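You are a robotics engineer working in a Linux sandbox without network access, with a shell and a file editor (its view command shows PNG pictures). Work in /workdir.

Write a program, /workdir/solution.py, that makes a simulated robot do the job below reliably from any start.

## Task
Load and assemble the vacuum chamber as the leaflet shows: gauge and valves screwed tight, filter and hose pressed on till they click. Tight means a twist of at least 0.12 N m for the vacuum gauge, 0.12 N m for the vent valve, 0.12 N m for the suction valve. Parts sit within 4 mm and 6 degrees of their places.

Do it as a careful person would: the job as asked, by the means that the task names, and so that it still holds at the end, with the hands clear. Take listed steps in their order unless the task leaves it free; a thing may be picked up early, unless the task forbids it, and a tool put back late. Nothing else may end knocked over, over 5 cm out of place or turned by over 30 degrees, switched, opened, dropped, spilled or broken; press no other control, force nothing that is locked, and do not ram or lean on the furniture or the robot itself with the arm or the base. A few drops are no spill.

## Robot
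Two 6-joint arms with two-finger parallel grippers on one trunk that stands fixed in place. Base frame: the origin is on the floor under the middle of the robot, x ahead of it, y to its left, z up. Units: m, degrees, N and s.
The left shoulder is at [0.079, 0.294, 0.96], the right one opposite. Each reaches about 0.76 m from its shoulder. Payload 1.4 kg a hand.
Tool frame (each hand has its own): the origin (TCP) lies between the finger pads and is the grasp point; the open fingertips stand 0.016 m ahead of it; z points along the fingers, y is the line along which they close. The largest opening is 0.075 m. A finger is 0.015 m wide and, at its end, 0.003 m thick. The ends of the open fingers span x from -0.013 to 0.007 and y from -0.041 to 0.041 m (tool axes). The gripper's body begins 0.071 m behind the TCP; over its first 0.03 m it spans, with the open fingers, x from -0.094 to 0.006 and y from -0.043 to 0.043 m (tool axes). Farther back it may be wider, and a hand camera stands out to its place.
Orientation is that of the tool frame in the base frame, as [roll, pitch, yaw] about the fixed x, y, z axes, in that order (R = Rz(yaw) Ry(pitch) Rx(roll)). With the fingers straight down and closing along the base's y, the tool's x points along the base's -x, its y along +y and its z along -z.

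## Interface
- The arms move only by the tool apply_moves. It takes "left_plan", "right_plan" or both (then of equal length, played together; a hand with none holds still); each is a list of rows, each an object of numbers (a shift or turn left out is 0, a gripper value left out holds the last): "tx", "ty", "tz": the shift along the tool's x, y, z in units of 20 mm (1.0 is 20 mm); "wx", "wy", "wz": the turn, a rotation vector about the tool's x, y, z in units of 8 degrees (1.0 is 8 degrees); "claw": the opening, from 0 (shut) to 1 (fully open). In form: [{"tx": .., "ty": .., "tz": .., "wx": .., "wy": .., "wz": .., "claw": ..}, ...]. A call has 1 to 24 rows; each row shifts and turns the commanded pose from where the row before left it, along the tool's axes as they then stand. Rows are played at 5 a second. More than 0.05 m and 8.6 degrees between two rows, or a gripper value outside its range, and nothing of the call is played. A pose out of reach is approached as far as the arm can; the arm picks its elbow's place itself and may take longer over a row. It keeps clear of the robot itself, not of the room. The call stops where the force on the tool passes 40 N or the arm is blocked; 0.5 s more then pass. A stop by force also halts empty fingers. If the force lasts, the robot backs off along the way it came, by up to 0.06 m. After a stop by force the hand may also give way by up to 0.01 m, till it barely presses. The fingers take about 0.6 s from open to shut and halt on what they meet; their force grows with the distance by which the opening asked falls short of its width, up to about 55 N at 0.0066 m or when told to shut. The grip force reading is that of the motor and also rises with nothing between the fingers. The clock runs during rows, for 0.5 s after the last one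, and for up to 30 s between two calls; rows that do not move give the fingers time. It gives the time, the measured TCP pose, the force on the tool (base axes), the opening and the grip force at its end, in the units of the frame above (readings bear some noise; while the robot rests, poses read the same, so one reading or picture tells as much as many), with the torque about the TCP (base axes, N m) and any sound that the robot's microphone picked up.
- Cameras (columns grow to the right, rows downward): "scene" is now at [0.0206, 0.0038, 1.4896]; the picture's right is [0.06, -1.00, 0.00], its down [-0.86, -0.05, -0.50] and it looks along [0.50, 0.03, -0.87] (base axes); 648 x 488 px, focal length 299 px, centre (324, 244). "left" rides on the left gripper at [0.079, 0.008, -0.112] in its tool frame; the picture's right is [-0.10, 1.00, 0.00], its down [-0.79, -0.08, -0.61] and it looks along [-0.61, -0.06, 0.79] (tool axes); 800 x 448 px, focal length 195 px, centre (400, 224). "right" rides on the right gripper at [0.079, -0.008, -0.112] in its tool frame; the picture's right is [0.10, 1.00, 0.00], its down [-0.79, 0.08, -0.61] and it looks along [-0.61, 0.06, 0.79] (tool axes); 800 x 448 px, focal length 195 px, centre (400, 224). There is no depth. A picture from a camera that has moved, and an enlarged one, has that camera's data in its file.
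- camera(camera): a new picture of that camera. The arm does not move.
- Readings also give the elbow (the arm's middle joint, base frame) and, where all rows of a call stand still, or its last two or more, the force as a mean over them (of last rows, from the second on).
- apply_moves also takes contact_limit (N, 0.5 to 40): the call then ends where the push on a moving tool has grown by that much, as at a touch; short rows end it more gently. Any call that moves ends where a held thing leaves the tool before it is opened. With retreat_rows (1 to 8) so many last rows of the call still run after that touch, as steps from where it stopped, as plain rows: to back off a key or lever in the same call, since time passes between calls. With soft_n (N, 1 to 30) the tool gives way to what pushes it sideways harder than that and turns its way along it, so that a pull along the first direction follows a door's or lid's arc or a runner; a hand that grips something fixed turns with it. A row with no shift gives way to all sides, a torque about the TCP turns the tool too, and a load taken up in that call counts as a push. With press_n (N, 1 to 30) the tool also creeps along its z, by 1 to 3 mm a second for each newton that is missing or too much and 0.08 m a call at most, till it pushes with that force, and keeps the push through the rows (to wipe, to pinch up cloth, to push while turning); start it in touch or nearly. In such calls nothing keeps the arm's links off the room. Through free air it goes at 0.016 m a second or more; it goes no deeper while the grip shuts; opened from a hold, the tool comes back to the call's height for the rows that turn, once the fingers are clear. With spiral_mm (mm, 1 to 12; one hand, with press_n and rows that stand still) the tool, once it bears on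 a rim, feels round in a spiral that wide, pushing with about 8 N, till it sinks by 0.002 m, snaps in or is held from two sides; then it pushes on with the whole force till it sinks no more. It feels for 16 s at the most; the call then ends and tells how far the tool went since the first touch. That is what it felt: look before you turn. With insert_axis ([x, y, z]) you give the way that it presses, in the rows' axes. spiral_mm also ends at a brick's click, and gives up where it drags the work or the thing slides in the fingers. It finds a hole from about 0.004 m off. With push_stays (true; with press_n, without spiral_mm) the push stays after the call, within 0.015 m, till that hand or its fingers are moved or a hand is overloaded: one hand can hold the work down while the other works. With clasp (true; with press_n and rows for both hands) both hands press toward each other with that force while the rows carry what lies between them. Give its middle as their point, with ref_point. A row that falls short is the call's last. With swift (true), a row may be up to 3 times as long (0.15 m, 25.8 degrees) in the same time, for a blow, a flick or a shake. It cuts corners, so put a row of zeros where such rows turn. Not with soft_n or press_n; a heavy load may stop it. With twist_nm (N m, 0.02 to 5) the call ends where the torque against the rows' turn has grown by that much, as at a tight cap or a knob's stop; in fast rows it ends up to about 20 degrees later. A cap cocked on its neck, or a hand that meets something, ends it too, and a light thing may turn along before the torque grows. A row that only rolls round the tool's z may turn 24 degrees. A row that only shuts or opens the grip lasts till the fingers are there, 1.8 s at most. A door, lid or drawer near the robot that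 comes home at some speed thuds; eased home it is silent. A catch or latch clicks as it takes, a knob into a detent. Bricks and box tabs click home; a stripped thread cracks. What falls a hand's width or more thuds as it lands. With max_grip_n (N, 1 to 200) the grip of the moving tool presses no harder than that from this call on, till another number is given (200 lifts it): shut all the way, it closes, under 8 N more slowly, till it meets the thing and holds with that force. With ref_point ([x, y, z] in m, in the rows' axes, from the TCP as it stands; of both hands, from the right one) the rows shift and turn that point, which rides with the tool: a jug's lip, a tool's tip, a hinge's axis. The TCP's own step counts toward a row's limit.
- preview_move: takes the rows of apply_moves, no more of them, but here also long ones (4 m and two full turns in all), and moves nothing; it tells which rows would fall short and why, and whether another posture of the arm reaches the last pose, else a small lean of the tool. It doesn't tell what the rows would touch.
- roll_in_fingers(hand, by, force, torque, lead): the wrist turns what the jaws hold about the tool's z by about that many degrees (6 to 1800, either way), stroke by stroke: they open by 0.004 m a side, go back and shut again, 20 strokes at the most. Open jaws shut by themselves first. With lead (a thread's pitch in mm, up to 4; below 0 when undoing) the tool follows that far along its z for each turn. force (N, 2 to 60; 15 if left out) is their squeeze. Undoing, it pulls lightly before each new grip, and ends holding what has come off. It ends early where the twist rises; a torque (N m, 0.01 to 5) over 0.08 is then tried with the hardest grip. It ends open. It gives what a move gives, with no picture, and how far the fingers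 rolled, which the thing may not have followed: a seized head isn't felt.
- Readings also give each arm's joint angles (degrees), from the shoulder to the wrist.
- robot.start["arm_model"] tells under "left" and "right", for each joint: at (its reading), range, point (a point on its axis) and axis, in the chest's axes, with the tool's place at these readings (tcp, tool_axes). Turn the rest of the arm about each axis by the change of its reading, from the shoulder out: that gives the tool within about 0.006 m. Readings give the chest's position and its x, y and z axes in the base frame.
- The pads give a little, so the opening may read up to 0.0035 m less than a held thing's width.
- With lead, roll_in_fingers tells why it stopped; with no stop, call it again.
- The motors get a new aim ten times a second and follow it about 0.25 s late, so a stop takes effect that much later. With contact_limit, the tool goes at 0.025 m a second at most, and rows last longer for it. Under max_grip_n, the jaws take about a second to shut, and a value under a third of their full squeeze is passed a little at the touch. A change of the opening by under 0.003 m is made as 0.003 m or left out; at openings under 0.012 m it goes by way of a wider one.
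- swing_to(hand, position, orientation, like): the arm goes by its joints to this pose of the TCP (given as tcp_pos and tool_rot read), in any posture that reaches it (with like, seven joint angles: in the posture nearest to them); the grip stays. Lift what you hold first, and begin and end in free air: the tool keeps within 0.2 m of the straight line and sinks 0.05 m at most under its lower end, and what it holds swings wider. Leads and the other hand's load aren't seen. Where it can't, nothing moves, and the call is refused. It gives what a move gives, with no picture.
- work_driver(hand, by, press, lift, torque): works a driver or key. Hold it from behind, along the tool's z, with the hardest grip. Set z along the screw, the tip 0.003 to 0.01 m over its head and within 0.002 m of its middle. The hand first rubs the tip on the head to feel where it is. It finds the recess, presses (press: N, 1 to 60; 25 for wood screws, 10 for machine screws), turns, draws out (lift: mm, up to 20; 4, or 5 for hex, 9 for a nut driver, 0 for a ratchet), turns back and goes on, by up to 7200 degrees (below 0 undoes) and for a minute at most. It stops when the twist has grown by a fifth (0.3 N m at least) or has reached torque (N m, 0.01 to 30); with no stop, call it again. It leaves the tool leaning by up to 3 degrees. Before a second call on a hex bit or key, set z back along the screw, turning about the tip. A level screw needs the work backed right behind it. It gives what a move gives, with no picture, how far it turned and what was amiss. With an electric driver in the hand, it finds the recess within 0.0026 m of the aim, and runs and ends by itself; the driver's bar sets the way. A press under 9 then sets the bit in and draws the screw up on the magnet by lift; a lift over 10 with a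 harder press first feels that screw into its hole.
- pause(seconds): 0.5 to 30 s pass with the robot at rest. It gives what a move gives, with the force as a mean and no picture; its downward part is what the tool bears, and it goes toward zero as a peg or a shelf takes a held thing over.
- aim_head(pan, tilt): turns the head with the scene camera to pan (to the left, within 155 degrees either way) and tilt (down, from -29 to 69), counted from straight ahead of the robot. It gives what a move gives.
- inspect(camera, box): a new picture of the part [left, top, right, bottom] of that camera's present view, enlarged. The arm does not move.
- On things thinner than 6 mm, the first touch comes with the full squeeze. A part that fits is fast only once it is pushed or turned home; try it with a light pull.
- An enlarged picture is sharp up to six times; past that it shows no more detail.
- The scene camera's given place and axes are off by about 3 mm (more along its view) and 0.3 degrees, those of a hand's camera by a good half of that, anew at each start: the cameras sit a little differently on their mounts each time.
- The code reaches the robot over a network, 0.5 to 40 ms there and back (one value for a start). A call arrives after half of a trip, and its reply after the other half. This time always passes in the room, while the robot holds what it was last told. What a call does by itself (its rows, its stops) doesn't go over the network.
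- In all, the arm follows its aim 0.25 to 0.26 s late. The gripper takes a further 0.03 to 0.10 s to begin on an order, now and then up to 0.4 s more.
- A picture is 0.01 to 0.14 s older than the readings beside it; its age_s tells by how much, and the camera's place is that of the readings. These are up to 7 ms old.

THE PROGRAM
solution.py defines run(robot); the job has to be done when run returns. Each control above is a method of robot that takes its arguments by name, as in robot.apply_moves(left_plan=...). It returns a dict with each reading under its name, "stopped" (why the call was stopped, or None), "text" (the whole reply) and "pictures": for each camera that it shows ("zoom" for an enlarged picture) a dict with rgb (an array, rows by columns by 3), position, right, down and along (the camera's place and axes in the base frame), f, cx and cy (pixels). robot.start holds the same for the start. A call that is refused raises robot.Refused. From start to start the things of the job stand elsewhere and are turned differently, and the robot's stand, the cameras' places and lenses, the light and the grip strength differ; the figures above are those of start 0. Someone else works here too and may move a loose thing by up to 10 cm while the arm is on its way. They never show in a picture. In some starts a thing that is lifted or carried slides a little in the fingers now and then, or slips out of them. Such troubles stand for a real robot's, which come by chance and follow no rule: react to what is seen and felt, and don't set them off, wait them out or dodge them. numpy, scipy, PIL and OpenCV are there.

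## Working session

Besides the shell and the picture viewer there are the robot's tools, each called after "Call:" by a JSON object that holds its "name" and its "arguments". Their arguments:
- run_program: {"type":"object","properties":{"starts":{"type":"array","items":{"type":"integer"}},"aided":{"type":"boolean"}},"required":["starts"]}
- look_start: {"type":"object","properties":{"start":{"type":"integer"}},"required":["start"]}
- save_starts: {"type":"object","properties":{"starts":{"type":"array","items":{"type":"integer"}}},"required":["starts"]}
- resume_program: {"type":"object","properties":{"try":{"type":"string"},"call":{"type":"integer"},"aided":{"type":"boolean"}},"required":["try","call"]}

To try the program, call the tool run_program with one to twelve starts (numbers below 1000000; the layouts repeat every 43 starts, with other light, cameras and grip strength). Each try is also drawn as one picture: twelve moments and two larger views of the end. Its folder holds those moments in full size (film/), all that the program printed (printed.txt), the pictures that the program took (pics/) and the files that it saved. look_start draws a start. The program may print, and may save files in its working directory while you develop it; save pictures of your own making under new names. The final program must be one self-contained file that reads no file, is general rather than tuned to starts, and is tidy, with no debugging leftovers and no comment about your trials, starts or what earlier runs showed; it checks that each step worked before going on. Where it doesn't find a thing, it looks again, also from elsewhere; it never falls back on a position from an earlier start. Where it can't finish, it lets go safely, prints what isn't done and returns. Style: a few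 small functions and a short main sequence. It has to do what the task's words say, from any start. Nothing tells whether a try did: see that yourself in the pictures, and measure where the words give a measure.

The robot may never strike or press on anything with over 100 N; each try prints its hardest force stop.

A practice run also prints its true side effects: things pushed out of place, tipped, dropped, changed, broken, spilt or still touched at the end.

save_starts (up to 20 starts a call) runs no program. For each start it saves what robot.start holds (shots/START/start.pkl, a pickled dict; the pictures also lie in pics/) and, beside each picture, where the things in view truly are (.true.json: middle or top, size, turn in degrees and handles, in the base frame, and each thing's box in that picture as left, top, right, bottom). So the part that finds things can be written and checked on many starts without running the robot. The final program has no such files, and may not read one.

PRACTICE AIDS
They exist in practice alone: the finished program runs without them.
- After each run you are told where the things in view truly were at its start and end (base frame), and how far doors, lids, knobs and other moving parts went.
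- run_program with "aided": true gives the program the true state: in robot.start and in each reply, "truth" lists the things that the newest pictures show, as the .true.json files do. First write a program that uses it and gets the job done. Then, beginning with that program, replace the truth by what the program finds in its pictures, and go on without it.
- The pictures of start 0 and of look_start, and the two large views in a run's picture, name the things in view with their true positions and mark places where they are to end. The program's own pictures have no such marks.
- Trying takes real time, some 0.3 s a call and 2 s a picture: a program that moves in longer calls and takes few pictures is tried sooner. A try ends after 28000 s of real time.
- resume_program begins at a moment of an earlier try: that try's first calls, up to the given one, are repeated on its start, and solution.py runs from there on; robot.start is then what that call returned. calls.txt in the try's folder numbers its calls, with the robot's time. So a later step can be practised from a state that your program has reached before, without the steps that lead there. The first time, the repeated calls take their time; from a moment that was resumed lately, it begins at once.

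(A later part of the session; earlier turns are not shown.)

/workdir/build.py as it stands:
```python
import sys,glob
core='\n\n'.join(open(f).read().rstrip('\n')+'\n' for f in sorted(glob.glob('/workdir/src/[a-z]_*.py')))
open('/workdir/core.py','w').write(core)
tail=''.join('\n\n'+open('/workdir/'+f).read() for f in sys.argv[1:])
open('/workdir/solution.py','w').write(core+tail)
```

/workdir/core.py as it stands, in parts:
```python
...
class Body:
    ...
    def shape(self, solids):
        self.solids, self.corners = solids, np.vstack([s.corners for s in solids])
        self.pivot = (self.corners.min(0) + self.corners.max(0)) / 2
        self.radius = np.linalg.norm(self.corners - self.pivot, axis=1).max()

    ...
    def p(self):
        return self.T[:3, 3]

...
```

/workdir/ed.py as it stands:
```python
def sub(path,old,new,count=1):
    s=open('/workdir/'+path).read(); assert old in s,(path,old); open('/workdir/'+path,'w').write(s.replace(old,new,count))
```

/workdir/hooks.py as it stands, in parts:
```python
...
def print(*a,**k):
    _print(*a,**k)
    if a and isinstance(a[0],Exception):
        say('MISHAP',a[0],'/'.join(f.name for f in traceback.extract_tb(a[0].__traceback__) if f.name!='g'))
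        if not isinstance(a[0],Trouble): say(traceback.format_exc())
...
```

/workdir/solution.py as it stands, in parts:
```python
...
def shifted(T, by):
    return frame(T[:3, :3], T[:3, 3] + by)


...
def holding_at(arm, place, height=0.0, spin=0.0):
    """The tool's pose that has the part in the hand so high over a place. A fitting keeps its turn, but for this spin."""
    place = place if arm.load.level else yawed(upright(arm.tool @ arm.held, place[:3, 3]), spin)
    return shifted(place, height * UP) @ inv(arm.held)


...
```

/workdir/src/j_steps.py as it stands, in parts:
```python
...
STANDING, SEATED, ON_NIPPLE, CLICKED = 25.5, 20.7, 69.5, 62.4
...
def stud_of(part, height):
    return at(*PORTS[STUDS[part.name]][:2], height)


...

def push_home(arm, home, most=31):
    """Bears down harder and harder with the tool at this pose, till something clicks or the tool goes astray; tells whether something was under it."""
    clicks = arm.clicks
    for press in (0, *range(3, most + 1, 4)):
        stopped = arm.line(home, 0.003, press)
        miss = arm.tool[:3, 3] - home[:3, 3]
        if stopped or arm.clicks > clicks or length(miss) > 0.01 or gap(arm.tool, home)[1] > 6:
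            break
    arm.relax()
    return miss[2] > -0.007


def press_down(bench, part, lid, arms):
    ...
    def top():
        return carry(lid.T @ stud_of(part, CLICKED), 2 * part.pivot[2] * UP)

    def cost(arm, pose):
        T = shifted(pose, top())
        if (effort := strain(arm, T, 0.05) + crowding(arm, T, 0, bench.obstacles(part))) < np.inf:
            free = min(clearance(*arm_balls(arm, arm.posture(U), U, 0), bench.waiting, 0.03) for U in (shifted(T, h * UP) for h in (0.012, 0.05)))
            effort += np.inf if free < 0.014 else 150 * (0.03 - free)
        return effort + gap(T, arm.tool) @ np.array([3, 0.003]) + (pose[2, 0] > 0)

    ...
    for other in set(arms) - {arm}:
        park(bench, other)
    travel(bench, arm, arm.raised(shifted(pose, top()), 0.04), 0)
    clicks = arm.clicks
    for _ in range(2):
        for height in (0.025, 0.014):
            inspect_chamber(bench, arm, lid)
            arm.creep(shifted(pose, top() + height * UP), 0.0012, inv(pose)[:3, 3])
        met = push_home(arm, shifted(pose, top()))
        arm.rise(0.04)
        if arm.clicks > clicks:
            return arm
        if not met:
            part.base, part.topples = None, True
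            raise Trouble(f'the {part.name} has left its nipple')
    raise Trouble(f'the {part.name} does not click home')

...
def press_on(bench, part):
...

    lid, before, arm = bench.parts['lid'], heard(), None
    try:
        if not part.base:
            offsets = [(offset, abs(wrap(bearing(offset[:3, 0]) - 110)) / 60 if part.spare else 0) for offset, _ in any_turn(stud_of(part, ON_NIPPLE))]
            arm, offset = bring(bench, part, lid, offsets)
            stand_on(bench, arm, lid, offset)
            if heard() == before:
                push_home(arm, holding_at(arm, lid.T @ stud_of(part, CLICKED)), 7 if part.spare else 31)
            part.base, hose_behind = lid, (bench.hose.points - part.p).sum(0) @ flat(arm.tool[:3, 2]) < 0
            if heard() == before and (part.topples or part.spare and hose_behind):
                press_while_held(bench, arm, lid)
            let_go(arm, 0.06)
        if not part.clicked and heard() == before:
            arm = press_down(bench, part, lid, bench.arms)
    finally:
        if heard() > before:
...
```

```bash
cd /workdir; cut -c1-200 runs/045_start14/out.txt | head -60
```

```text
[2 1473s]  < inspect_load left ('f0002_load_coupler.jpg [0.82]', '[-9.2 -4.4  1.2] tilt 1/1', 'w 20.7')
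[3 1473s]  < inspect_chamber left lid ('f0003_base_lid.jpg [0.69, 0.0, 0.0, 0.0, 0.0, 0.81]', '[-2.3 -5.3 31.4] tilt 0/0', 'yaw -94.9/-95.0', 'rel [-48.9 -27.8  65.5]')
[4 1473s] < inspect_place left lid foot [-0.5  0.2 65.5] true [-0.3 -0.3 65.2]
[5 1475s] > press_down coupler lid
[8 1483s]  < inspect_chamber right lid ('f0008_base_lid.jpg [0.56, 0.0, 0.0, 0.0, 0.0, 0.0, 0.03]', '[ 2.  -0.3 31.5] tilt 0/0', 'yaw -95.0/-95.0', None)
[11 1491s]  < inspect_chamber right lid ('f0011_base_lid.jpg [0.56, 0.0, 0.0, 0.0, 0.0, 0.0, 0.12]', '[ 2.8 -0.1 31.6] tilt 0/0', 'yaw -95.3/-95.0', None)
[13 1499s]  > push_home right
[14 1500s]   press 0 off [ 1.4 -0.5  3.5] deg 0.4 F [-5.0, -3.8, -1.3] w 0.0 None
[15 1501s]   press 3 off [ 2.1  1.9 -0.5] deg 0.8 F [5.4, 3.0, 6.6] w 0.0 None
[16 1502s]   press 7 off [ 3.3 -0.9 -3.2] deg 0.6 F [4.3, 4.5, 8.0] w 0.0 None
[17 1503s]   press 11 off [ 1.1 -0.5 -5.5] deg 0.7 F [-2.3, -1.3, 11.9] w 0.0 None
[18 1504s]   press 15 off [ 3.8 -1.7 -8.4] deg 1.1 F [-0.9, 0.8, 16.9] w 0.0 None
[19 1506s]   TEXT stops so far: 1 | stopped in row 4 (right hand): the arm was blocked (hand on something outside); the commanded pose is now the measured one
[20 1507s]   TEXT stops so far: 1
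[20 1507s]   press 19 off [1.1 3.9 0.8] deg 2.2 F [2.8, 1.3, 1.1] w 0.0 stopped in row 4 (right hand): the arm was blocked (hand on something outside); the commanded pose is now the measured one
[21 1507s]   TEXT stops so far: 1
[22 1509s]  TEXT stops so far: 1
[23 1509s]  < inspect_chamber right lid ('f0023_base_lid.jpg [0.59, 0.0, 0.0, 0.0, 0.0, 0.0, 0.19]', '[ 4.  -1.  31.7] tilt 0/0', 'yaw -95.2/-95.0', None)
[24 1513s]  TEXT stops so far: 1
[25 1517s]  TEXT stops so far: 1
[26 1517s]  < inspect_chamber right lid ('f0026_base_lid.jpg [0.55, 0.0, 0.0, 0.0, 0.0, 0.0, 0.27]', '[ 2.1  0.6 31.4] tilt 0/0', 'yaw -94.8/-95.0', None)
[27 1521s]  TEXT stops so far: 1
[27 1521s]  > push_home right
[28 1522s]   TEXT stops so far: 1
[28 1522s]   press 0 off [-0.5  0.1  1.7] deg 0.3 F [-2.7, -1.7, -0.5] w 0.0 None
[29 1523s]   TEXT stops so far: 1
[29 1523s]   press 3 off [ 0.8  0.4 -1.8] deg 0.4 F [-4.9, -4.7, 3.9] w 0.0 None
[30 1524s]   TEXT stops so far: 1
[30 1524s]   press 7 off [ 0.2  0.1 -3.1] deg 0.4 F [2.9, 2.2, 9.7] w 0.0 None
[31 1525s]   TEXT stops so far: 1
[31 1525s]   press 11 off [-1.  -1.1 -5.8] deg 0.5 F [0.6, 1.5, 13.1] w 0.0 None
[32 1525s]   TEXT stops so far: 1
[32 1525s]   press 15 off [-1.6 -1.6 -8.5] deg 0.7 F [-1.0, 1.2, 18.3] w 0.0 None
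[33 1527s]   TEXT heard: snap | stops so far: 2 | stopped in row 4 (right hand): the arm was blocked (hand on something outside); the commanded pose is now the measured one
[34 1528s]   TEXT stops so far: 2
[34 1528s]   press 19 off [-5.7  2.8  0.4] deg 2.7 F [4.0, 2.3, 0.0] w 0.0 stopped in row 4 (right hand): the arm was blocked (hand on something outside); the commanded pose is now the measured one
[35 1529s]   TEXT stops so far: 2
[36 1530s]  TEXT stops so far: 2
[37 1536s] TEXT stops so far: 2
[38 1538s] TEXT stops so far: 2
[38 1538s] > let_go left
[39 1539s]  TEXT stops so far: 2
[40 1540s]  TEXT stops so far: 2
[41 1541s]  TEXT stops so far: 2
[42 1543s]  TEXT stops so far: 2
[43 1545s]  TEXT stops so far: 2
[44 1545s] < inspect_chamber left lid ('f0044_base_lid.jpg [0.68, 0.0, 0.61, 0.0, 0.0, 0.78, 0.24]', '[-2.1 -4.9 30.6] tilt 0/0', 'yaw -94.8/-95.0', None)
[45 1549s] TEXT stops so far: 2
[45 1549s] cpu 4
[46 1549s] END chamber pot [0. 0. 0.] -90.0 0
[46 1549s] END cup carrier [ 2.  0. -2.] -91.0 0
[46 1549s] END silicone cup [ 4. 41. -3.] 29.0 0
[46 1549s] END silicone cup [  2. -43.  -3.] -49.0 0
[46 1549s] END rim gasket [ 1.  0. 39.] -25.0 0
[46 1549s] END chamber lid [ 1.  1. 60.] -95.0 0
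[46 1549s] END vacuum gauge [57. -3. 85.] -174.0 0
[46 1549s] END vent valve [-32. -45.  88.] -85.0 0
[46 1549s] END suction valve [-21.  51.  88.] 66.0 0
[46 1549s] END air filter [-31. -45. 120.] -111.0 0
[46 1549s] END hose coupler [-23.  52. 120.] 67.0 0
```

```bash
cd /workdir && cat > /tmp/e2.py <<'E'
from ed import sub
sub('src/j_steps.py', "def push_home(arm, home, most=31):", "def push_home(arm, home, presses=(0, 3, 7, 11, 15, 22, 29)):")
sub('src/j_steps.py', "    for press in (0, *range(3, most + 1, 4)):", "    for press in presses:")
sub('src/j_steps.py', "                push_home(arm, holding_at(arm, lid.T @ stud_of(part, CLICKED)), 7 if part.spare else 31)", "                push_home(arm, holding_at(arm, lid.T @ stud_of(part, CLICKED)), (0, 3, 7) if part.spare else (0, *range(3, 32, 4)))")
sub('src/j_steps.py', "150 * (0.03 - free)", "90 * (0.03 - free)")
sub('src/j_steps.py', """    clicks = arm.clicks
    for _ in range(2):
        for height""", """    clicks = arm.clicks
    for _ in range(3):
        for height""")
sub('src/j_steps.py', "def push_home(arm, home, presses=(0, 3, 7, 11, 15, 22, 29)):", "def push_home(arm, home, presses):")
sub('src/j_steps.py', "met = push_home(arm, shifted(pose, top()))", "met = push_home(arm, shifted(pose, top()), (0, 3, 7, 11, 15, 22, 29))")
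E
PYTHONPATH=. python /tmp/e2.py; python build.py; python -m pyflakes solution.py 2>&1 | head; (timeout 200 python mock.py 21 > /tmp/m21.txt 2>&1 & timeout 200 python mock.py 6 > /tmp/m6.txt 2>&1; wait); tail -22 /tmp/m21.txt | cut -c1-170; tail -22 /tmp/m6.txt | cut -c1-170; grep -c "hooks\|dev\.\|truth" solution.py
```

```text
python3.13: No module named pyflakes
21 91s/851s |carr l+20 >+20 |firs r+20 >+20 |seco l+20 >+20 ~gaug ~suct ~vent ~filt |gask l-0 >+0 ~coup |lid r+30 >+30 |gaug r+41 >+40 |suct l+41 >-50 |vent r+35 _ r+41 >
6 150s/841s |carr r+0 >-0 |firs r-10 >-10 |seco r-10 >-10 ~gaug r+11 ^ ~suct ~vent ~filt |gask HOSE l+0 l+0 >-0 ~coup |lid r-0 >-0 |gaug r+10 >+10 |suct r+24 >-70 |vent r
0
```

```bash
cd /workdir && cut -c150-600 /tmp/m21.txt /tmp/m6.txt; cp solution.py old/solution_batch046.py; tail -22 solution.py; grep -n "^import\|^from" solution.py
```

```text
0 |vent r+35 _ r+41 >-50 |filt r+32 >-60 l+30 |coup l-15 _ l+40 >-50
uct r+24 >-70 |vent r+30 _ r+41 >-50 |filt r-3 _ r+42 >-50 r-20 |coup rough l-30 [0.22 0.19 0.76] open 32 to [0.42 0.08 0.76] SHIFTED l+21 >-70
        if not (line := line[1:]):
            return
    if not optional:
        raise Trouble('too many mishaps')
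    clear_hands(bench)


def run(robot):
    bench = Bench(robot)
    try:
        robot.aim_head(pan=0, tilt=60)
        survey(bench)
        for arm in bench.arms:
            calibrate(bench, arm)
        for step, names in STAGES:
            if step in (draw_pot_off, screw_on):
                survey(bench)
            do_stage(bench, step, names)
    except Exception as trouble:
        undone = [name for name, part in bench.parts.items() if part.holds and name != 'pot' and not (part.base and (part.level or part.T is None))]
        print(f'{trouble}; not done: {", ".join(undone) or "squaring the lid"}')
    clear_hands(bench)
2:import math
3:import re
4:from contextlib import contextmanager, suppress
5:from copy import copy
6:from functools import lru_cache
7:from itertools import accumulate, product, takewhile
9:import cv2
10:import numpy as np
11:from scipy import ndimage
12:from scipy.optimize import least_squares
13:from scipy.spatial import ConvexHull, Delaunay, KDTree
14:from scipy.spatial.transform import Rotation
```

Call:
{"name": "run_program", "arguments": {"starts": [32,33,34,35,36,37,38,39,40,41,42]}}

```text
start 32: the program ran to its end; ended at 2424 s after 1568 calls; force stops 0; side effects: none; picture: runs/046_start32/film.png
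truly, at the start (base frame, m): chamber pot middle [0.376, -0.009, 0.782], turned -99.0 degrees; cup carrier middle [0.27, 0.198, 0.774], turned -84.0 degrees; silicone cup middle [0.22, -0.093, 0.769], turned 89.0 degrees; silicone cup middle [0.279, -0.165, 0.769], turned 93.0 degrees; rim gasket middle [0.475, 0.223, 0.747], turned -104.0 degrees; chamber lid middle [0.274, -0.338, 0.76], turned -79.0 degrees; vacuum gauge middle [0.473, -0.216, 0.78], turned 32.0 degrees; vent valve middle [0.519, -0.38, 0.75], turned -171.0 degrees; suction valve middle [0.419, -0.41, 0.757], turned -179.0 degrees; air filter middle [0.445, -0.347, 0.765], turned 139.0 degrees; hose coupler middle [0.389, 0.399, 0.751], turned 20.0 degrees; fittings holder middle [0.47, -0.275, 0.752], turned -90.0 degrees; vacuum hose middle [0.569, 0.278, 0.753]; leaflet middle [0.699, -0.224, 0.873], turned -89.0 degrees
truly, at the end (base frame, m): chamber pot middle [0.376, -0.009, 0.782], turned -99.0 degrees; cup carrier middle [0.378, -0.01, 0.78], turned -99.0 degrees; silicone cup middle [0.385, 0.031, 0.779], turned -30.0 degrees; silicone cup middle [0.372, -0.051, 0.779], turned 112.0 degrees; rim gasket middle [0.376, -0.008, 0.821], turned 25.0 degrees; chamber lid middle [0.376, -0.009, 0.842], turned -100.0 degrees; vacuum gauge middle [0.432, -0.019, 0.867], turned 50.0 degrees; vent valve middle [0.341, -0.051, 0.87], turned 139.0 degrees; suction valve middle [0.359, 0.042, 0.87], turned 54.0 degrees; air filter middle [0.442, -0.349, 0.765], turned -147.0 degrees; hose coupler middle [0.357, 0.043, 0.902], turned 129.0 degrees; twine middle [0.1, -0.99, 0.935], turned -90.0 degrees
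the filter is not where it was
the filter is not where it was
the filter is not where it was
the filter is not where it was
no hand can get at the filter
the filter is not where it was
the filter is not where it was
the filter is not where it was
the filter is not where it was
the filter is not where it was
the filter is not where it was
too many mishaps; not done: filter

start 33: the program ran to its end; ended at 1483 s after 793 calls; force stops 0; side effects: none; picture: runs/046_start33/film.png
truly, at the start (base frame, m): chamber pot middle [0.461, 0.02, 0.782], turned -82.0 degrees; cup carrier middle [0.349, 0.205, 0.774], turned -89.0 degrees; silicone cup middle [0.315, 0.059, 0.769], turned -64.0 degrees; silicone cup middle [0.319, -0.042, 0.769], turned -51.0 degrees; rim gasket middle [0.554, 0.248, 0.747], turned -93.0 degrees; chamber lid middle [0.39, -0.243, 0.76], turned -104.0 degrees; vacuum gauge middle [0.598, 0.045, 0.764], turned 4.0 degrees; vent valve middle [0.495, -0.379, 0.75], turned 113.0 degrees; suction valve middle [0.507, -0.296, 0.75], turned 5.0 degrees; air filter middle [0.642, -0.251, 0.749], turned 47.0 degrees; hose coupler middle [0.364, 0.362, 0.751], turned 172.0 degrees; vacuum hose middle [0.484, 0.26, 0.764]; fittings holder middle [0.593, -0.242, 0.752], turned -95.0 degrees
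truly, at the end (base frame, m): chamber pot middle [0.394, 0.021, 0.782], turned -81.0 degrees; cup carrier middle [0.395, 0.02, 0.78], turned -80.0 degrees; silicone cup middle [0.387, 0.061, 0.779], turned -142.0 degrees; silicone cup middle [0.403, -0.022, 0.779], turned -72.0 degrees; rim gasket middle [0.394, 0.022, 0.821], turned -47.0 degrees; chamber lid middle [0.395, 0.022, 0.842], turned -80.0 degrees; vacuum gauge middle [0.45, 0.032, 0.867], turned 70.0 degrees; vent valve middle [0.377, -0.029, 0.87], turned 130.0 degrees; suction valve middle [0.359, 0.063, 0.87], turned 12.0 degrees; air filter middle [0.375, -0.03, 0.902], turned -114.0 degrees; hose coupler middle [0.359, 0.065, 0.902], turned 10.0 degrees; glue bottle middle [0.0, -0.92, 0.987], turned -80.0 degrees

start 34: the program ran to its end; ended at 2506 s after 1339 calls; force stops 2, the hardest at 51 N; side effects: none; picture: runs/046_start34/film.png
truly, at the start (base frame, m): chamber pot middle [0.431, 0.051, 0.782], turned -85.0 degrees; cup carrier middle [0.281, 0.303, 0.774], turned -55.0 degrees; silicone cup middle [0.294, 0.11, 0.769], turned -151.0 degrees; silicone cup middle [0.436, -0.1, 0.769], turned -158.0 degrees; rim gasket middle [0.492, 0.246, 0.747], turned -91.0 degrees; chamber lid middle [0.347, -0.258, 0.76], turned -19.0 degrees; vacuum gauge middle [0.586, 0.048, 0.764], turned 75.0 degrees; vent valve middle [0.25, -0.096, 0.75], turned -106.0 degrees; suction valve middle [0.585, -0.326, 0.751], turned 156.0 degrees; air filter middle [0.317, -0.107, 0.749], turned -15.0 degrees; hose coupler middle [0.595, 0.123, 0.751], turned -110.0 degrees; fittings holder middle [0.54, -0.19, 0.752], turned -90.0 degrees
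truly, at the end (base frame, m): chamber pot middle [0.432, 0.051, 0.782], turned -85.0 degrees; cup carrier middle [0.431, 0.053, 0.78], turned -87.0 degrees; silicone cup middle [0.428, 0.095, 0.779], turned 62.0 degrees; silicone cup middle [0.432, 0.011, 0.779], turned -94.0 degrees; rim gasket middle [0.433, 0.051, 0.821], turned -166.0 degrees; chamber lid middle [0.434, 0.051, 0.842], turned -84.0 degrees; vacuum gauge middle [0.489, 0.057, 0.867], turned 141.0 degrees; vent valve middle [0.412, 0.0, 0.87], turned 125.0 degrees; suction valve middle [0.399, 0.095, 0.87], turned -57.0 degrees; air filter middle [0.411, 0.0, 0.902], turned 112.0 degrees; hose coupler middle [0.4, 0.096, 0.902], turned -66.0 degrees; glue bottle middle [-0.05, -0.92, 0.987], turned -80.0 degrees
the suction valve has slipped out of the fingers
the filter has slipped out of the fingers
the coupler does not click home
the coupler has left its nipple
the coupler is not where it was
the coupler is not where it was
the coupler is not where it was
no hand can take the coupler toward its place
the left hand was stopped
the left hand was stopped

start 35: the program ran to its end; ended at 1989 s after 1041 calls; force stops 0; side effects: none; picture: runs/046_start35/film.png
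truly, at the start (base frame, m): chamber pot middle [0.456, 0.019, 0.782], turned -99.0 degrees; cup carrier middle [0.38, 0.24, 0.774], turned -100.0 degrees; silicone cup middle [0.315, 0.073, 0.769], turned 129.0 degrees; silicone cup middle [0.319, -0.027, 0.769], turned -57.0 degrees; rim gasket middle [0.586, 0.283, 0.747], turned -95.0 degrees; chamber lid middle [0.428, -0.317, 0.76], turned -90.0 degrees; vacuum gauge middle [0.628, -0.372, 0.764], turned -167.0 degrees; vent valve middle [0.323, -0.16, 0.75], turned 176.0 degrees; suction valve middle [0.597, 0.016, 0.75], turned -119.0 degrees; air filter middle [0.414, -0.18, 0.749], turned -103.0 degrees; hose coupler middle [0.377, 0.376, 0.751], turned -104.0 degrees; vacuum hose middle [0.511, 0.192, 0.767]
truly, at the end (base frame, m): chamber pot middle [0.362, -0.022, 0.782], turned -93.0 degrees; cup carrier middle [0.361, -0.022, 0.78], turned -92.0 degrees; silicone cup middle [0.36, -0.063, 0.779], turned -42.0 degrees; silicone cup middle [0.362, 0.021, 0.779], turned -29.0 degrees; rim gasket middle [0.362, -0.024, 0.821], turned 178.0 degrees; chamber lid middle [0.362, -0.024, 0.842], turned -94.0 degrees; vacuum gauge middle [0.417, -0.028, 0.867], turned 176.0 degrees; vent valve middle [0.328, -0.071, 0.87], turned -84.0 degrees; suction valve middle [0.338, 0.025, 0.87], turned 57.0 degrees; air filter middle [0.33, -0.071, 0.902], turned 125.0 degrees; hose coupler middle [0.337, 0.026, 0.902], turned 65.0 degrees; twine middle [0.2, -0.94, 0.935], turned -90.0 degrees; glue bottle middle [0.0, -0.92, 0.987], turned -80.0 degrees
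the coupler does not find its place on the lid

start 36: the program ran to its end; ended at 1377 s after 751 calls; force stops 0; side effects: none; picture: runs/046_start36/film.png
truly, at the start (base frame, m): chamber pot middle [0.432, 0.081, 0.782], turned -89.0 degrees; cup carrier middle [0.305, 0.29, 0.774], turned -151.0 degrees; silicone cup middle [0.275, 0.06, 0.769], turned 33.0 degrees; silicone cup middle [0.576, 0.045, 0.769], turned -92.0 degrees; rim gasket middle [0.524, 0.3, 0.747], turned -90.0 degrees; chamber lid middle [0.292, -0.16, 0.76], turned -25.0 degrees; vacuum gauge middle [0.448, -0.294, 0.764], turned -98.0 degrees; vent valve middle [0.449, -0.053, 0.75], turned 51.0 degrees; suction valve middle [0.574, -0.179, 0.75], turned -126.0 degrees; air filter middle [0.442, -0.201, 0.749], turned -116.0 degrees; hose coupler middle [0.258, 0.465, 0.751], turned 51.0 degrees; fittings holder middle [0.52, -0.175, 0.752], turned -90.0 degrees
truly, at the end (base frame, m): chamber pot middle [0.432, 0.081, 0.782], turned -89.0 degrees; cup carrier middle [0.433, 0.082, 0.78], turned -90.0 degrees; silicone cup middle [0.433, 0.124, 0.779], turned 31.0 degrees; silicone cup middle [0.434, 0.04, 0.779], turned -162.0 degrees; rim gasket middle [0.433, 0.081, 0.821], turned -50.0 degrees; chamber lid middle [0.434, 0.081, 0.842], turned -89.0 degrees; vacuum gauge middle [0.49, 0.082, 0.867], turned -94.0 degrees; vent valve middle [0.408, 0.033, 0.87], turned 120.0 degrees; suction valve middle [0.407, 0.13, 0.87], turned 137.0 degrees; air filter middle [0.407, 0.032, 0.902], turned 142.0 degrees; hose coupler middle [0.406, 0.129, 0.902], turned 9.0 degrees; twine middle [0.15, -0.89, 0.935], turned -90.0 degrees; glue bottle middle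 [-0.05, -0.87, 0.987], turned -80.0 degrees
the gauge is not where it was

start 37: the program ran to its end; ended at 2056 s after 1046 calls; force stops 1, the hardest at 40 N; side effects: none; picture: runs/046_start37/film.png
truly, at the start (base frame, m): chamber pot middle [0.372, -0.023, 0.782], turned -91.0 degrees; cup carrier middle [0.276, 0.181, 0.774], turned -94.0 degrees; silicone cup middle [0.212, 0.046, 0.769], turned 175.0 degrees; silicone cup middle [0.226, -0.07, 0.769], turned 12.0 degrees; rim gasket middle [0.479, 0.186, 0.747], turned -100.0 degrees; chamber lid middle [0.305, -0.261, 0.76], turned 66.0 degrees; vacuum gauge middle [0.525, -0.37, 0.759], turned 64.0 degrees; vent valve middle [0.367, -0.407, 0.75], turned 85.0 degrees; suction valve middle [0.555, -0.434, 0.75], turned -3.0 degrees; air filter middle [0.541, -0.268, 0.749], turned 142.0 degrees; hose coupler middle [0.336, 0.304, 0.754], turned -136.0 degrees; fittings holder middle [0.468, -0.283, 0.752], turned -90.0 degrees; vacuum hose middle [0.576, 0.275, 0.752]; vacuum pump middle [0.71, 0.175, 0.809], turned -89.0 degrees; leaflet middle [0.71, -0.212, 0.873], turned -97.0 degrees
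truly, at the end (base frame, m): chamber pot middle [0.372, -0.023, 0.782], turned -91.0 degrees; cup carrier middle [0.373, -0.024, 0.78], turned -92.0 degrees; silicone cup middle [0.371, -0.066, 0.779], turned -107.0 degrees; silicone cup middle [0.375, 0.018, 0.779], turned -12.0 degrees; rim gasket middle [0.372, -0.021, 0.821], turned -61.0 degrees; chamber lid middle [0.372, -0.02, 0.842], turned -91.0 degrees; vacuum gauge middle [0.428, -0.021, 0.867], turned 40.0 degrees; vent valve middle [0.341, -0.068, 0.87], turned -81.0 degrees; suction valve middle [0.345, 0.027, 0.87], turned 28.0 degrees; air filter middle [0.295, -0.169, 0.749], turned -135.0 degrees; hose coupler middle [0.344, 0.029, 0.902], turned 52.0 degrees; twine middle [0.1, -0.99, 0.935], turned -90.0 degrees
the right arm was stopped: out of reach
the fingers missed the coupler
the right hand was stopped
the coupler has slipped out of the fingers
the right arm was stopped: out of reach
the right hand was stopped
the right hand was stopped
the right arm was stopped: out of reach
the right arm was stopped: out of reach
the right hand was stopped
the right hand was stopped
the right arm was stopped: out of reach
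the right hand was stopped
the right hand was stopped
too many mishaps; not done: filter

start 38: the program ran to its end; ended at 1458 s after 752 calls; force stops 0; side effects: none; picture: runs/046_start38/film.png
truly, at the start (base frame, m): chamber pot middle [0.492, 0.035, 0.782], turned -94.0 degrees; cup carrier middle [0.365, 0.237, 0.774], turned -101.0 degrees; silicone cup middle [0.337, 0.076, 0.769], turned 67.0 degrees; silicone cup middle [0.322, 0.0, 0.769], turned -46.0 degrees; rim gasket middle [0.568, 0.239, 0.747], turned -99.0 degrees; chamber lid middle [0.388, -0.275, 0.76], turned -48.0 degrees; vacuum gauge middle [0.529, -0.109, 0.764], turned 16.0 degrees; vent valve middle [0.643, 0.0, 0.75], turned 81.0 degrees; suction valve middle [0.391, -0.108, 0.75], turned -139.0 degrees; air filter middle [0.609, -0.107, 0.765], turned 126.0 degrees; hose coupler middle [0.582, 0.519, 0.751], turned 109.0 degrees; fittings holder middle [0.602, -0.227, 0.752], turned -81.0 degrees
truly, at the end (base frame, m): chamber pot middle [0.389, 0.11, 0.782], turned -88.0 degrees; cup carrier middle [0.391, 0.11, 0.78], turned -87.0 degrees; silicone cup middle [0.393, 0.068, 0.779], turned 99.0 degrees; silicone cup middle [0.388, 0.151, 0.779], turned 177.0 degrees; rim gasket middle [0.39, 0.111, 0.821], turned -159.0 degrees; chamber lid middle [0.389, 0.111, 0.842], turned -90.0 degrees; vacuum gauge middle [0.445, 0.112, 0.867], turned -60.0 degrees; vent valve middle [0.361, 0.064, 0.87], turned -159.0 degrees; suction valve middle [0.363, 0.159, 0.87], turned 60.0 degrees; air filter middle [0.362, 0.063, 0.902], turned -39.0 degrees; hose coupler middle [0.361, 0.16, 0.902], turned 21.0 degrees; glue bottle middle [0.0, -0.92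, 0.987], turned -80.0 degrees
no hand can take the vent valve toward its place

start 39: the program ran to its end; ended at 1748 s after 945 calls; force stops 0; side effects: none; picture: runs/046_start39/film.png
truly, at the start (base frame, m): chamber pot middle [0.491, 0.031, 0.782], turned -89.0 degrees; cup carrier middle [0.381, 0.23, 0.774], turned -90.0 degrees; silicone cup middle [0.344, 0.07, 0.769], turned 19.0 degrees; silicone cup middle [0.317, -0.017, 0.769], turned -180.0 degrees; rim gasket middle [0.566, 0.261, 0.747], turned -85.0 degrees; chamber lid middle [0.4, -0.225, 0.76], turned 43.0 degrees; vacuum gauge middle [0.623, -0.126, 0.759], turned 61.0 degrees; vent valve middle [0.619, -0.345, 0.75], turned 14.0 degrees; suction valve middle [0.618, -0.288, 0.75], turned 11.0 degrees; air filter middle [0.615, -0.238, 0.755], turned 1.0 degrees; hose coupler middle [0.322, 0.428, 0.751], turned -139.0 degrees; vacuum hose middle [0.499, 0.297, 0.759]; fittings holder middle [0.568, -0.242, 0.752], turned -90.0 degrees
truly, at the end (base frame, m): chamber pot middle [0.491, 0.031, 0.782], turned -90.0 degrees; cup carrier middle [0.493, 0.031, 0.78], turned -90.0 degrees; silicone cup middle [0.494, 0.072, 0.779], turned -70.0 degrees; silicone cup middle [0.493, -0.012, 0.779], turned 50.0 degrees; rim gasket middle [0.492, 0.031, 0.821], turned -115.0 degrees; chamber lid middle [0.491, 0.032, 0.842], turned -95.0 degrees; vacuum gauge middle [0.547, 0.027, 0.867], turned 89.0 degrees; vent valve middle [0.461, -0.013, 0.87], turned 115.0 degrees; suction valve middle [0.469, 0.082, 0.87], turned 54.0 degrees; air filter middle [0.459, -0.014, 0.902], turned 169.0 degrees; hose coupler middle [0.468, 0.083, 0.902], turned 48.0 degrees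; glue bottle middle [0.0, -0.92, 0.987], turned -80.0 degrees
no hand can get at the suction valve
no hand can get at the suction valve
the filter is not where it was

start 40: the program ran to its end; ended at 1661 s after 872 calls; force stops 0; side effects: none; picture: runs/046_start40/film.png
truly, at the start (base frame, m): chamber pot middle [0.482, 0.122, 0.782], turned -90.0 degrees; cup carrier middle [0.346, 0.316, 0.774], turned -90.0 degrees; silicone cup middle [0.34, 0.169, 0.769], turned -100.0 degrees; silicone cup middle [0.3, 0.06, 0.769], turned -76.0 degrees; rim gasket middle [0.553, 0.322, 0.747], turned -89.0 degrees; chamber lid middle [0.397, -0.108, 0.76], turned 169.0 degrees; vacuum gauge middle [0.562, -0.194, 0.78], turned 155.0 degrees; vent valve middle [0.643, -0.06, 0.75], turned 10.0 degrees; suction valve middle [0.532, -0.292, 0.75], turned 176.0 degrees; air filter middle [0.633, -0.1, 0.749], turned 68.0 degrees; hose coupler middle [0.361, 0.498, 0.751], turned 67.0 degrees; vacuum hose middle [0.552, 0.391, 0.752]
truly, at the end (base frame, m): chamber pot middle [0.483, 0.122, 0.782], turned -91.0 degrees; cup carrier middle [0.485, 0.121, 0.78], turned -91.0 degrees; silicone cup middle [0.486, 0.162, 0.779], turned -100.0 degrees; silicone cup middle [0.484, 0.078, 0.779], turned 53.0 degrees; rim gasket middle [0.484, 0.122, 0.821], turned -87.0 degrees; chamber lid middle [0.485, 0.122, 0.842], turned -92.0 degrees; vacuum gauge middle [0.541, 0.12, 0.867], turned 118.0 degrees; vent valve middle [0.457, 0.076, 0.87], turned 127.0 degrees; suction valve middle [0.461, 0.172, 0.87], turned 78.0 degrees; air filter middle [0.455, 0.075, 0.902], turned -40.0 degrees; hose coupler middle [0.459, 0.172, 0.902],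 turned -5.0 degrees; glue bottle middle [0.0, -0.82, 0.987], turned -80.0 degrees; pot lid middle [0.0, -0.96, 0.959], turned -90.0 degrees; bead pot middle [0.0, -0.96, 0.931], turned -90.0 degrees
no hand can get at the vent valve
no hand can get at the vent valve
no hand can get at the vent valve
no hand can get at the vent valve
the gasket has slid in the fingers
no hand can take the vent valve toward its place
the fingers missed the filter

start 41: the program ran to its end; ended at 1276 s after 697 calls; force stops 1, the hardest at 40 N; side effects: none; picture: runs/046_start41/film.png
truly, at the start (base frame, m): chamber pot middle [0.4, -0.068, 0.782], turned -90.0 degrees; cup carrier middle [0.271, 0.161, 0.774], turned -88.0 degrees; silicone cup middle [0.24, -0.033, 0.769], turned 117.0 degrees; silicone cup middle [0.211, -0.12, 0.769], turned -93.0 degrees; rim gasket middle [0.462, 0.151, 0.747], turned -87.0 degrees; chamber lid middle [0.322, -0.279, 0.76], turned -93.0 degrees; vacuum gauge middle [0.589, -0.23, 0.759], turned 126.0 degrees; vent valve middle [0.4, -0.458, 0.75], turned -121.0 degrees; suction valve middle [0.504, -0.323, 0.766], turned 95.0 degrees; air filter middle [0.553, -0.413, 0.749], turned 62.0 degrees; hose coupler middle [0.284, 0.364, 0.751], turned 9.0 degrees; fittings holder middle [0.479, -0.339, 0.752], turned -94.0 degrees; vacuum hose middle [0.498, 0.26, 0.759]; leaflet middle [0.721, -0.187, 0.873], turned -89.0 degrees; vacuum pump middle [0.675, 0.176, 0.809], turned -90.0 degrees
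truly, at the end (base frame, m): chamber pot middle [0.4, -0.068, 0.782], turned -90.0 degrees; cup carrier middle [0.401, -0.068, 0.78], turned -89.0 degrees; silicone cup middle [0.402, -0.109, 0.779], turned 160.0 degrees; silicone cup middle [0.401, -0.025, 0.779], turned -130.0 degrees; rim gasket middle [0.4, -0.067, 0.821], turned -26.0 degrees; chamber lid middle [0.4, -0.066, 0.842], turned -87.0 degrees; vacuum gauge middle [0.456, -0.064, 0.867], turned 130.0 degrees; vent valve middle [0.372, -0.116, 0.87], turned -87.0 degrees; suction valve middle [0.371, -0.018, 0.87], turned 142.0 degrees; air filter middle [0.374, -0.116, 0.902], turned -71.0 degrees; hose coupler middle [0.369, -0.019, 0.902], turned -164.0 degrees; fittings holder middle [0.479, -0.339, 0.752], turned -94.0 degrees

start 42: the program ran to its end; ended at 1596 s after 889 calls; force stops 0; side effects: none; picture: runs/046_start42/film.png
truly, at the start (base frame, m): chamber pot middle [0.402, -0.064, 0.782], turned -89.0 degrees; cup carrier middle [0.235, 0.179, 0.774], turned -56.0 degrees; silicone cup middle [0.537, -0.117, 0.769], turned 171.0 degrees; silicone cup middle [0.259, 0.028, 0.769], turned 81.0 degrees; rim gasket middle [0.466, 0.143, 0.747], turned -83.0 degrees; chamber lid middle [0.294, -0.345, 0.76], turned 122.0 degrees; vacuum gauge middle [0.466, -0.235, 0.78], turned -89.0 degrees; vent valve middle [0.52, -0.313, 0.752], turned 17.0 degrees; suction valve middle [0.529, -0.24, 0.75], turned 73.0 degrees; air filter middle [0.466, -0.365, 0.765], turned 161.0 degrees; hose coupler middle [0.217, 0.351, 0.751], turned -105.0 degrees; vacuum hose middle [0.446, 0.259, 0.758]; fittings holder middle [0.467, -0.335, 0.752], turned -89.0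 degrees; vacuum pump middle [0.652, 0.18, 0.809], turned -87.0 degrees
truly, at the end (base frame, m): chamber pot middle [0.402, -0.064, 0.782], turned -89.0 degrees; cup carrier middle [0.401, -0.065, 0.78], turned -90.0 degrees; silicone cup middle [0.401, -0.107, 0.779], turned -10.0 degrees; silicone cup middle [0.402, -0.024, 0.779], turned -79.0 degrees; rim gasket middle [0.402, -0.064, 0.821], turned 38.0 degrees; chamber lid middle [0.403, -0.063, 0.842], turned -88.0 degrees; vacuum gauge middle [0.459, -0.061, 0.867], turned -98.0 degrees; vent valve middle [0.377, -0.114, 0.87], turned 21.0 degrees; suction valve middle [0.374, -0.017, 0.87], turned 17.0 degrees; air filter middle [0.376, -0.112, 0.902], turned 94.0 degrees; hose coupler middle [0.373, -0.015, 0.902], turned -174.0 degrees; fittings holder middle [0.468, -0.332, 0.752], turned -89.0 degrees
```

```bash
cd /workdir; cmp solution.py old/solution_batch046.py && echo same; ls runs/046_start34 | head; tail -3 runs/046_start34/calls.txt | cut -c1-200; for s in 32 33 34 35 36 37 38 39 40 41 42; do echo $s snaps $(grep -c "snap\|click" runs/046_start$s/calls.txt) thuds $(grep -c thud runs/046_start$s/calls.txt) cracks $(grep -c crack runs/046_start$s/calls.txt); done; grep -n "#" solution.py | cut -c1-110; grep -n "open(\|pickle\|imwrite" solution.py
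```

```text
same
calls.txt
film
film.png
pics
printed.txt
solution.py
1337 2500.6 s apply_moves
1338 2500.6 s inspect
1339 2506.2 s apply_moves
32 snaps 0 thuds 0 cracks 0
33 snaps 0 thuds 0 cracks 0
34 snaps 0 thuds 0 cracks 0
35 snaps 0 thuds 0 cracks 0
36 snaps 0 thuds 0 cracks 0
37 snaps 0 thuds 0 cracks 0
38 snaps 0 thuds 0 cracks 0
39 snaps 0 thuds 0 cracks 0
40 snaps 0 thuds 0 cracks 0
41 snaps 0 thuds 0 cracks 0
42 snaps 0 thuds 0 cracks 0
28:# ---------------------------------------------------------------- geometry
138:# ---------------------------------------------------------------- kinematics
199:# ---------------------------------------------------------------- shapes
201:# Log brightness, red against green and yellow against blue, each compared with the grey bench: mean and s
397:# ---------------------------------------------------------------- pictures, and fitting shapes to them
573:# ---------------------------------------------------------------- the parts (measures in millimetres, z u
674:# ---------------------------------------------------------------- the arms
840:# ---------------------------------------------------------------- the workplace, and ways through it
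1155:# ---------------------------------------------------------------- finding the parts
1527:# ---------------------------------------------------------------- taking and placing
1862:# ---------------------------------------------------------------- the steps of the leaflet
2270:# ---------------------------------------------------------------- the job
```

View /workdir/runs/046_start34/film.png

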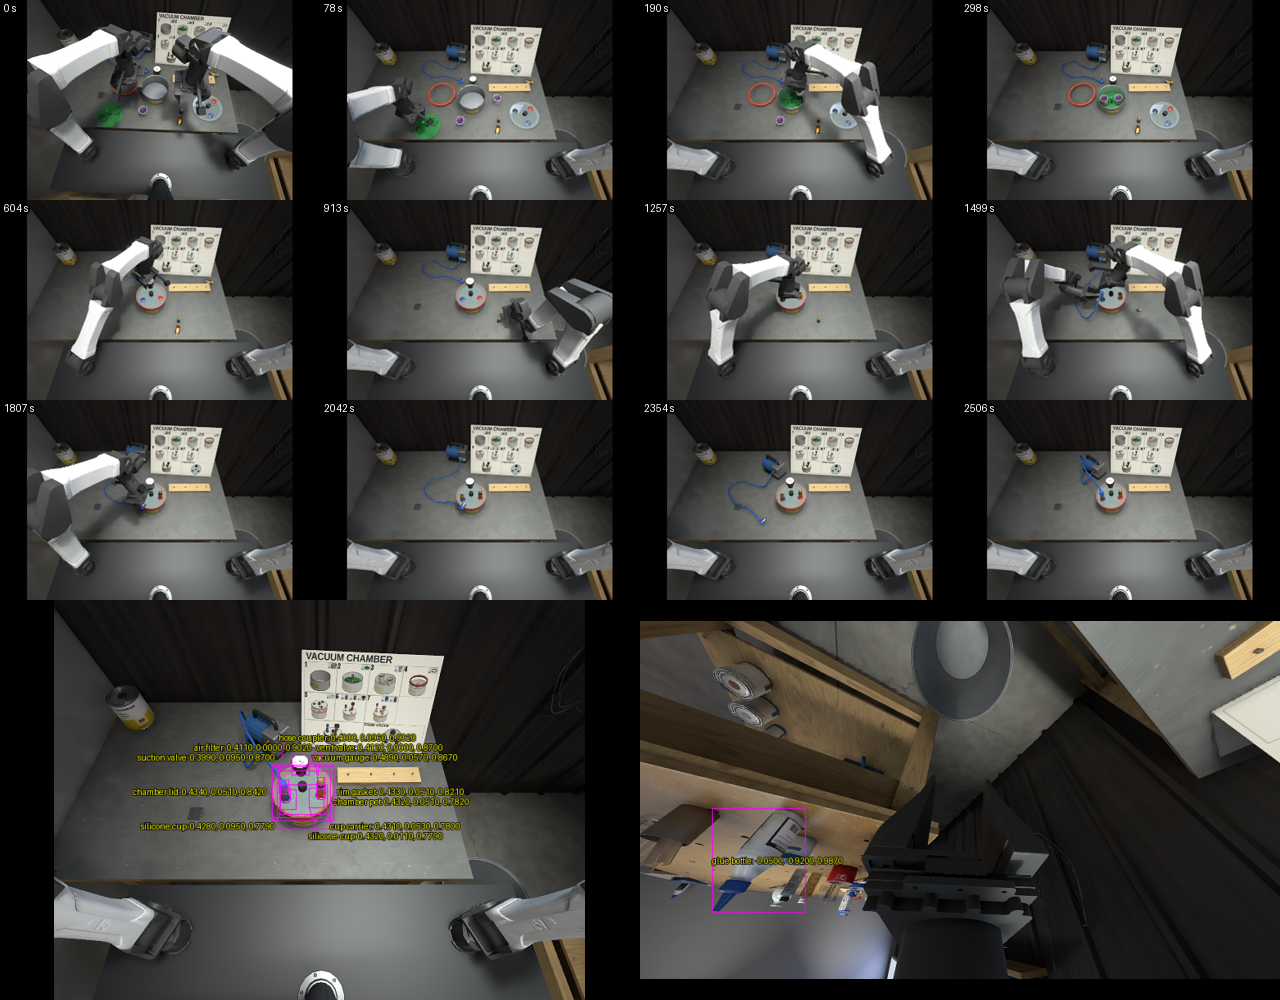

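View /workdir/runs/046_start37/film.png

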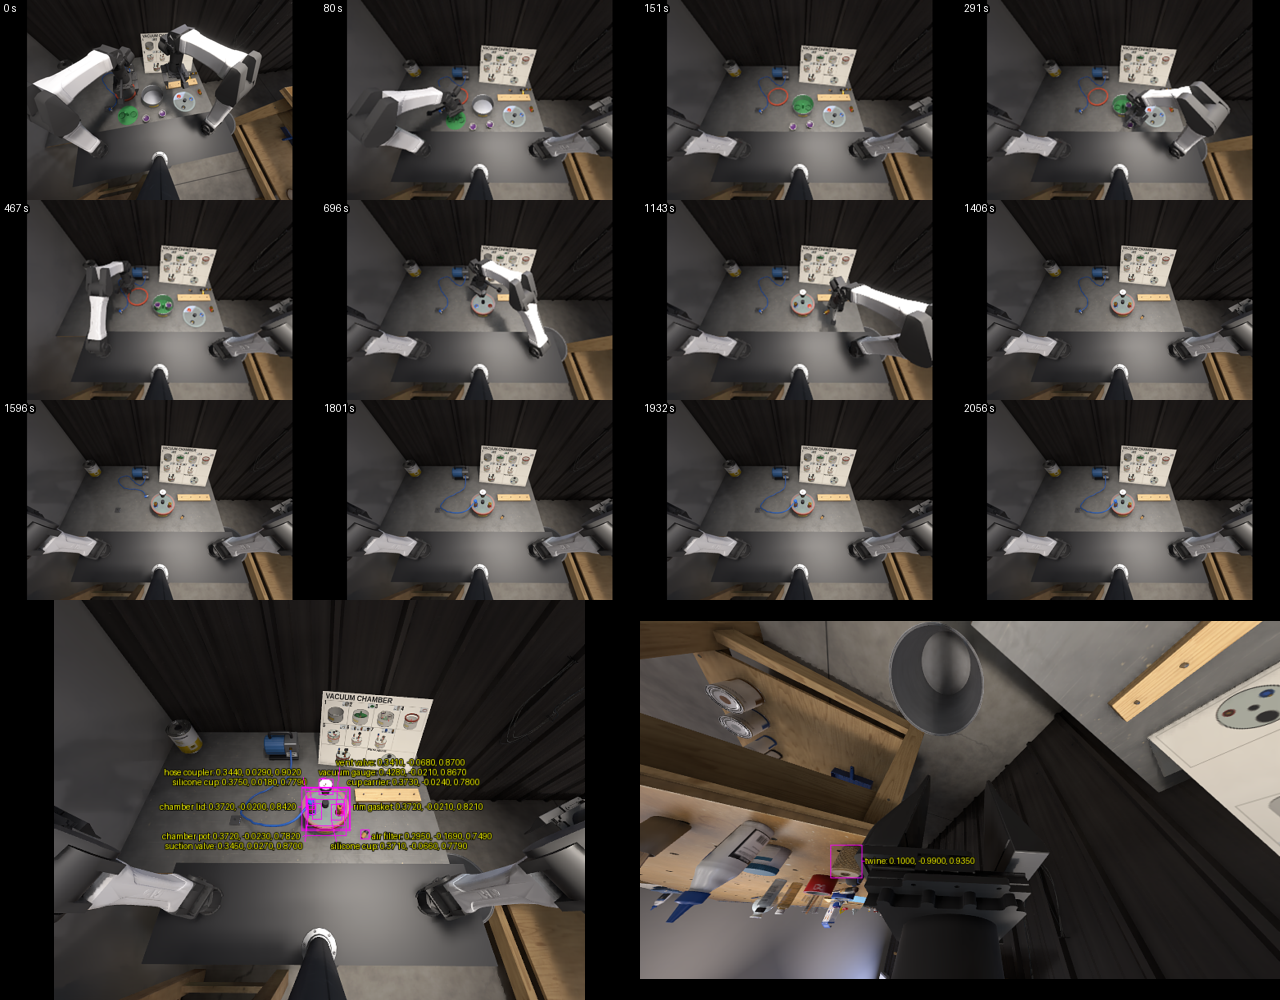

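View /workdir/runs/046_start32/film.png

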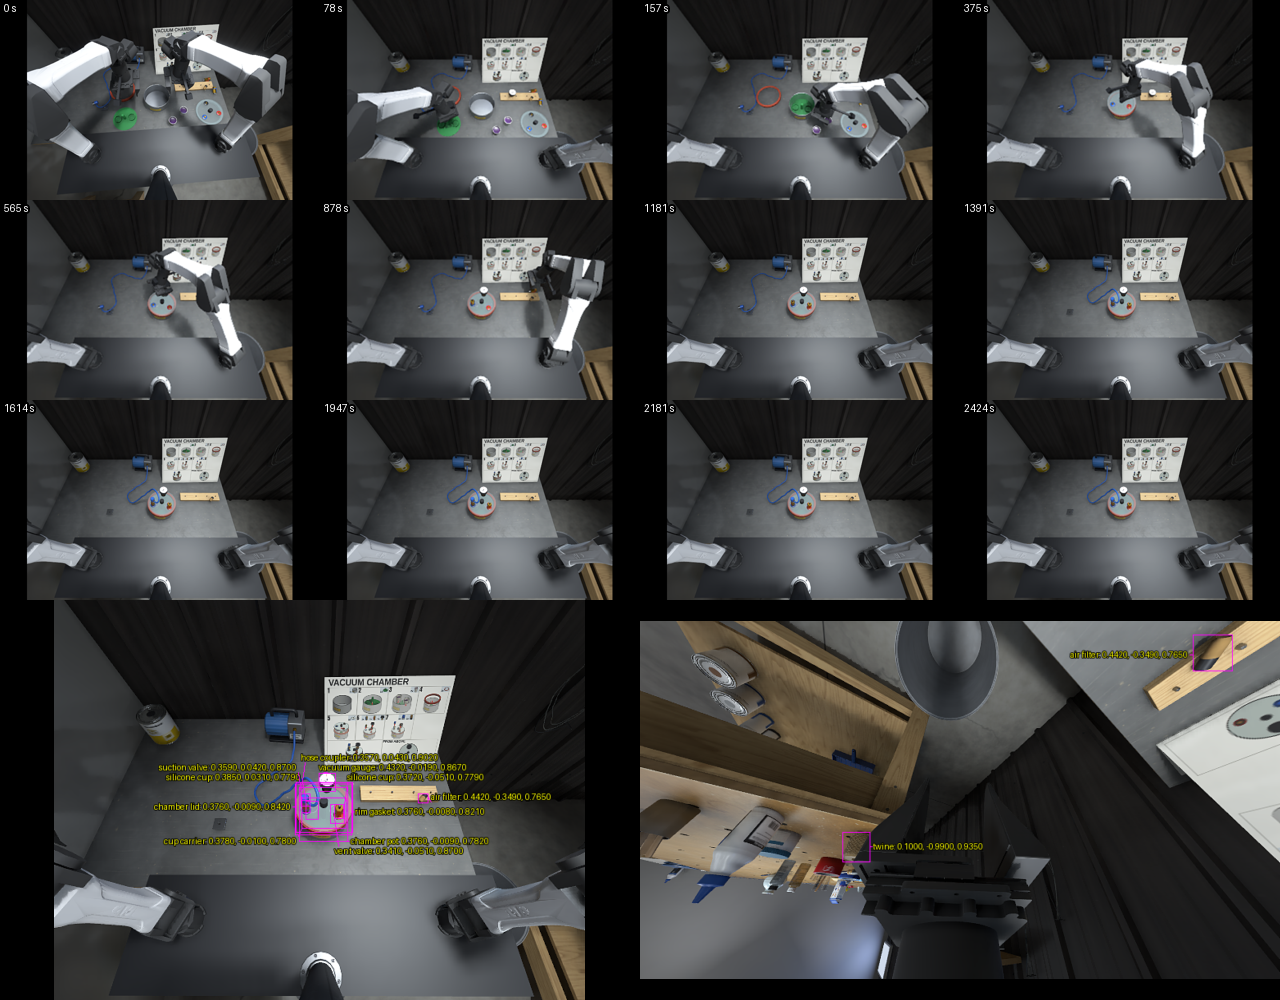

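```bash
cd /workdir && python - <<'E'
import cv2,glob,numpy as np
f=sorted(glob.glob('runs/046_start34/film/*.png')); ims=[cv2.imread(f[k]) for k in (3,9,10,11)]
h,w=ims[0].shape[:2]; print(f[9:],h,w)
cv2.imwrite('/tmp/p.png',np.hstack([cv2.resize(i[int(.12*h):int(.68*h),int(.25*w):int(.68*w)],(420,410),interpolation=cv2.INTER_CUBIC) for i in ims]))
ends=[cv2.imread(sorted(glob.glob('runs/046_start%d/film/*.png'%s))[k]) for k in (2,11) for s in (33,35,36,38,39,40,41,42)]
t=[cv2.resize(i[int(.1*h):int(.7*h),int(.2*w):int(.85*w)],(400,277)) for i in ends]
cv2.imwrite('/tmp/q.png',np.vstack([np.hstack(t[0:4]),np.hstack(t[8:12]),np.hstack(t[4:8]),np.hstack(t[12:16])]))
E
```

```text
['runs/046_start34/film/09_2042s.png', 'runs/046_start34/film/10_2354s.png', 'runs/046_start34/film/11_2506s.png'] 400 640
```

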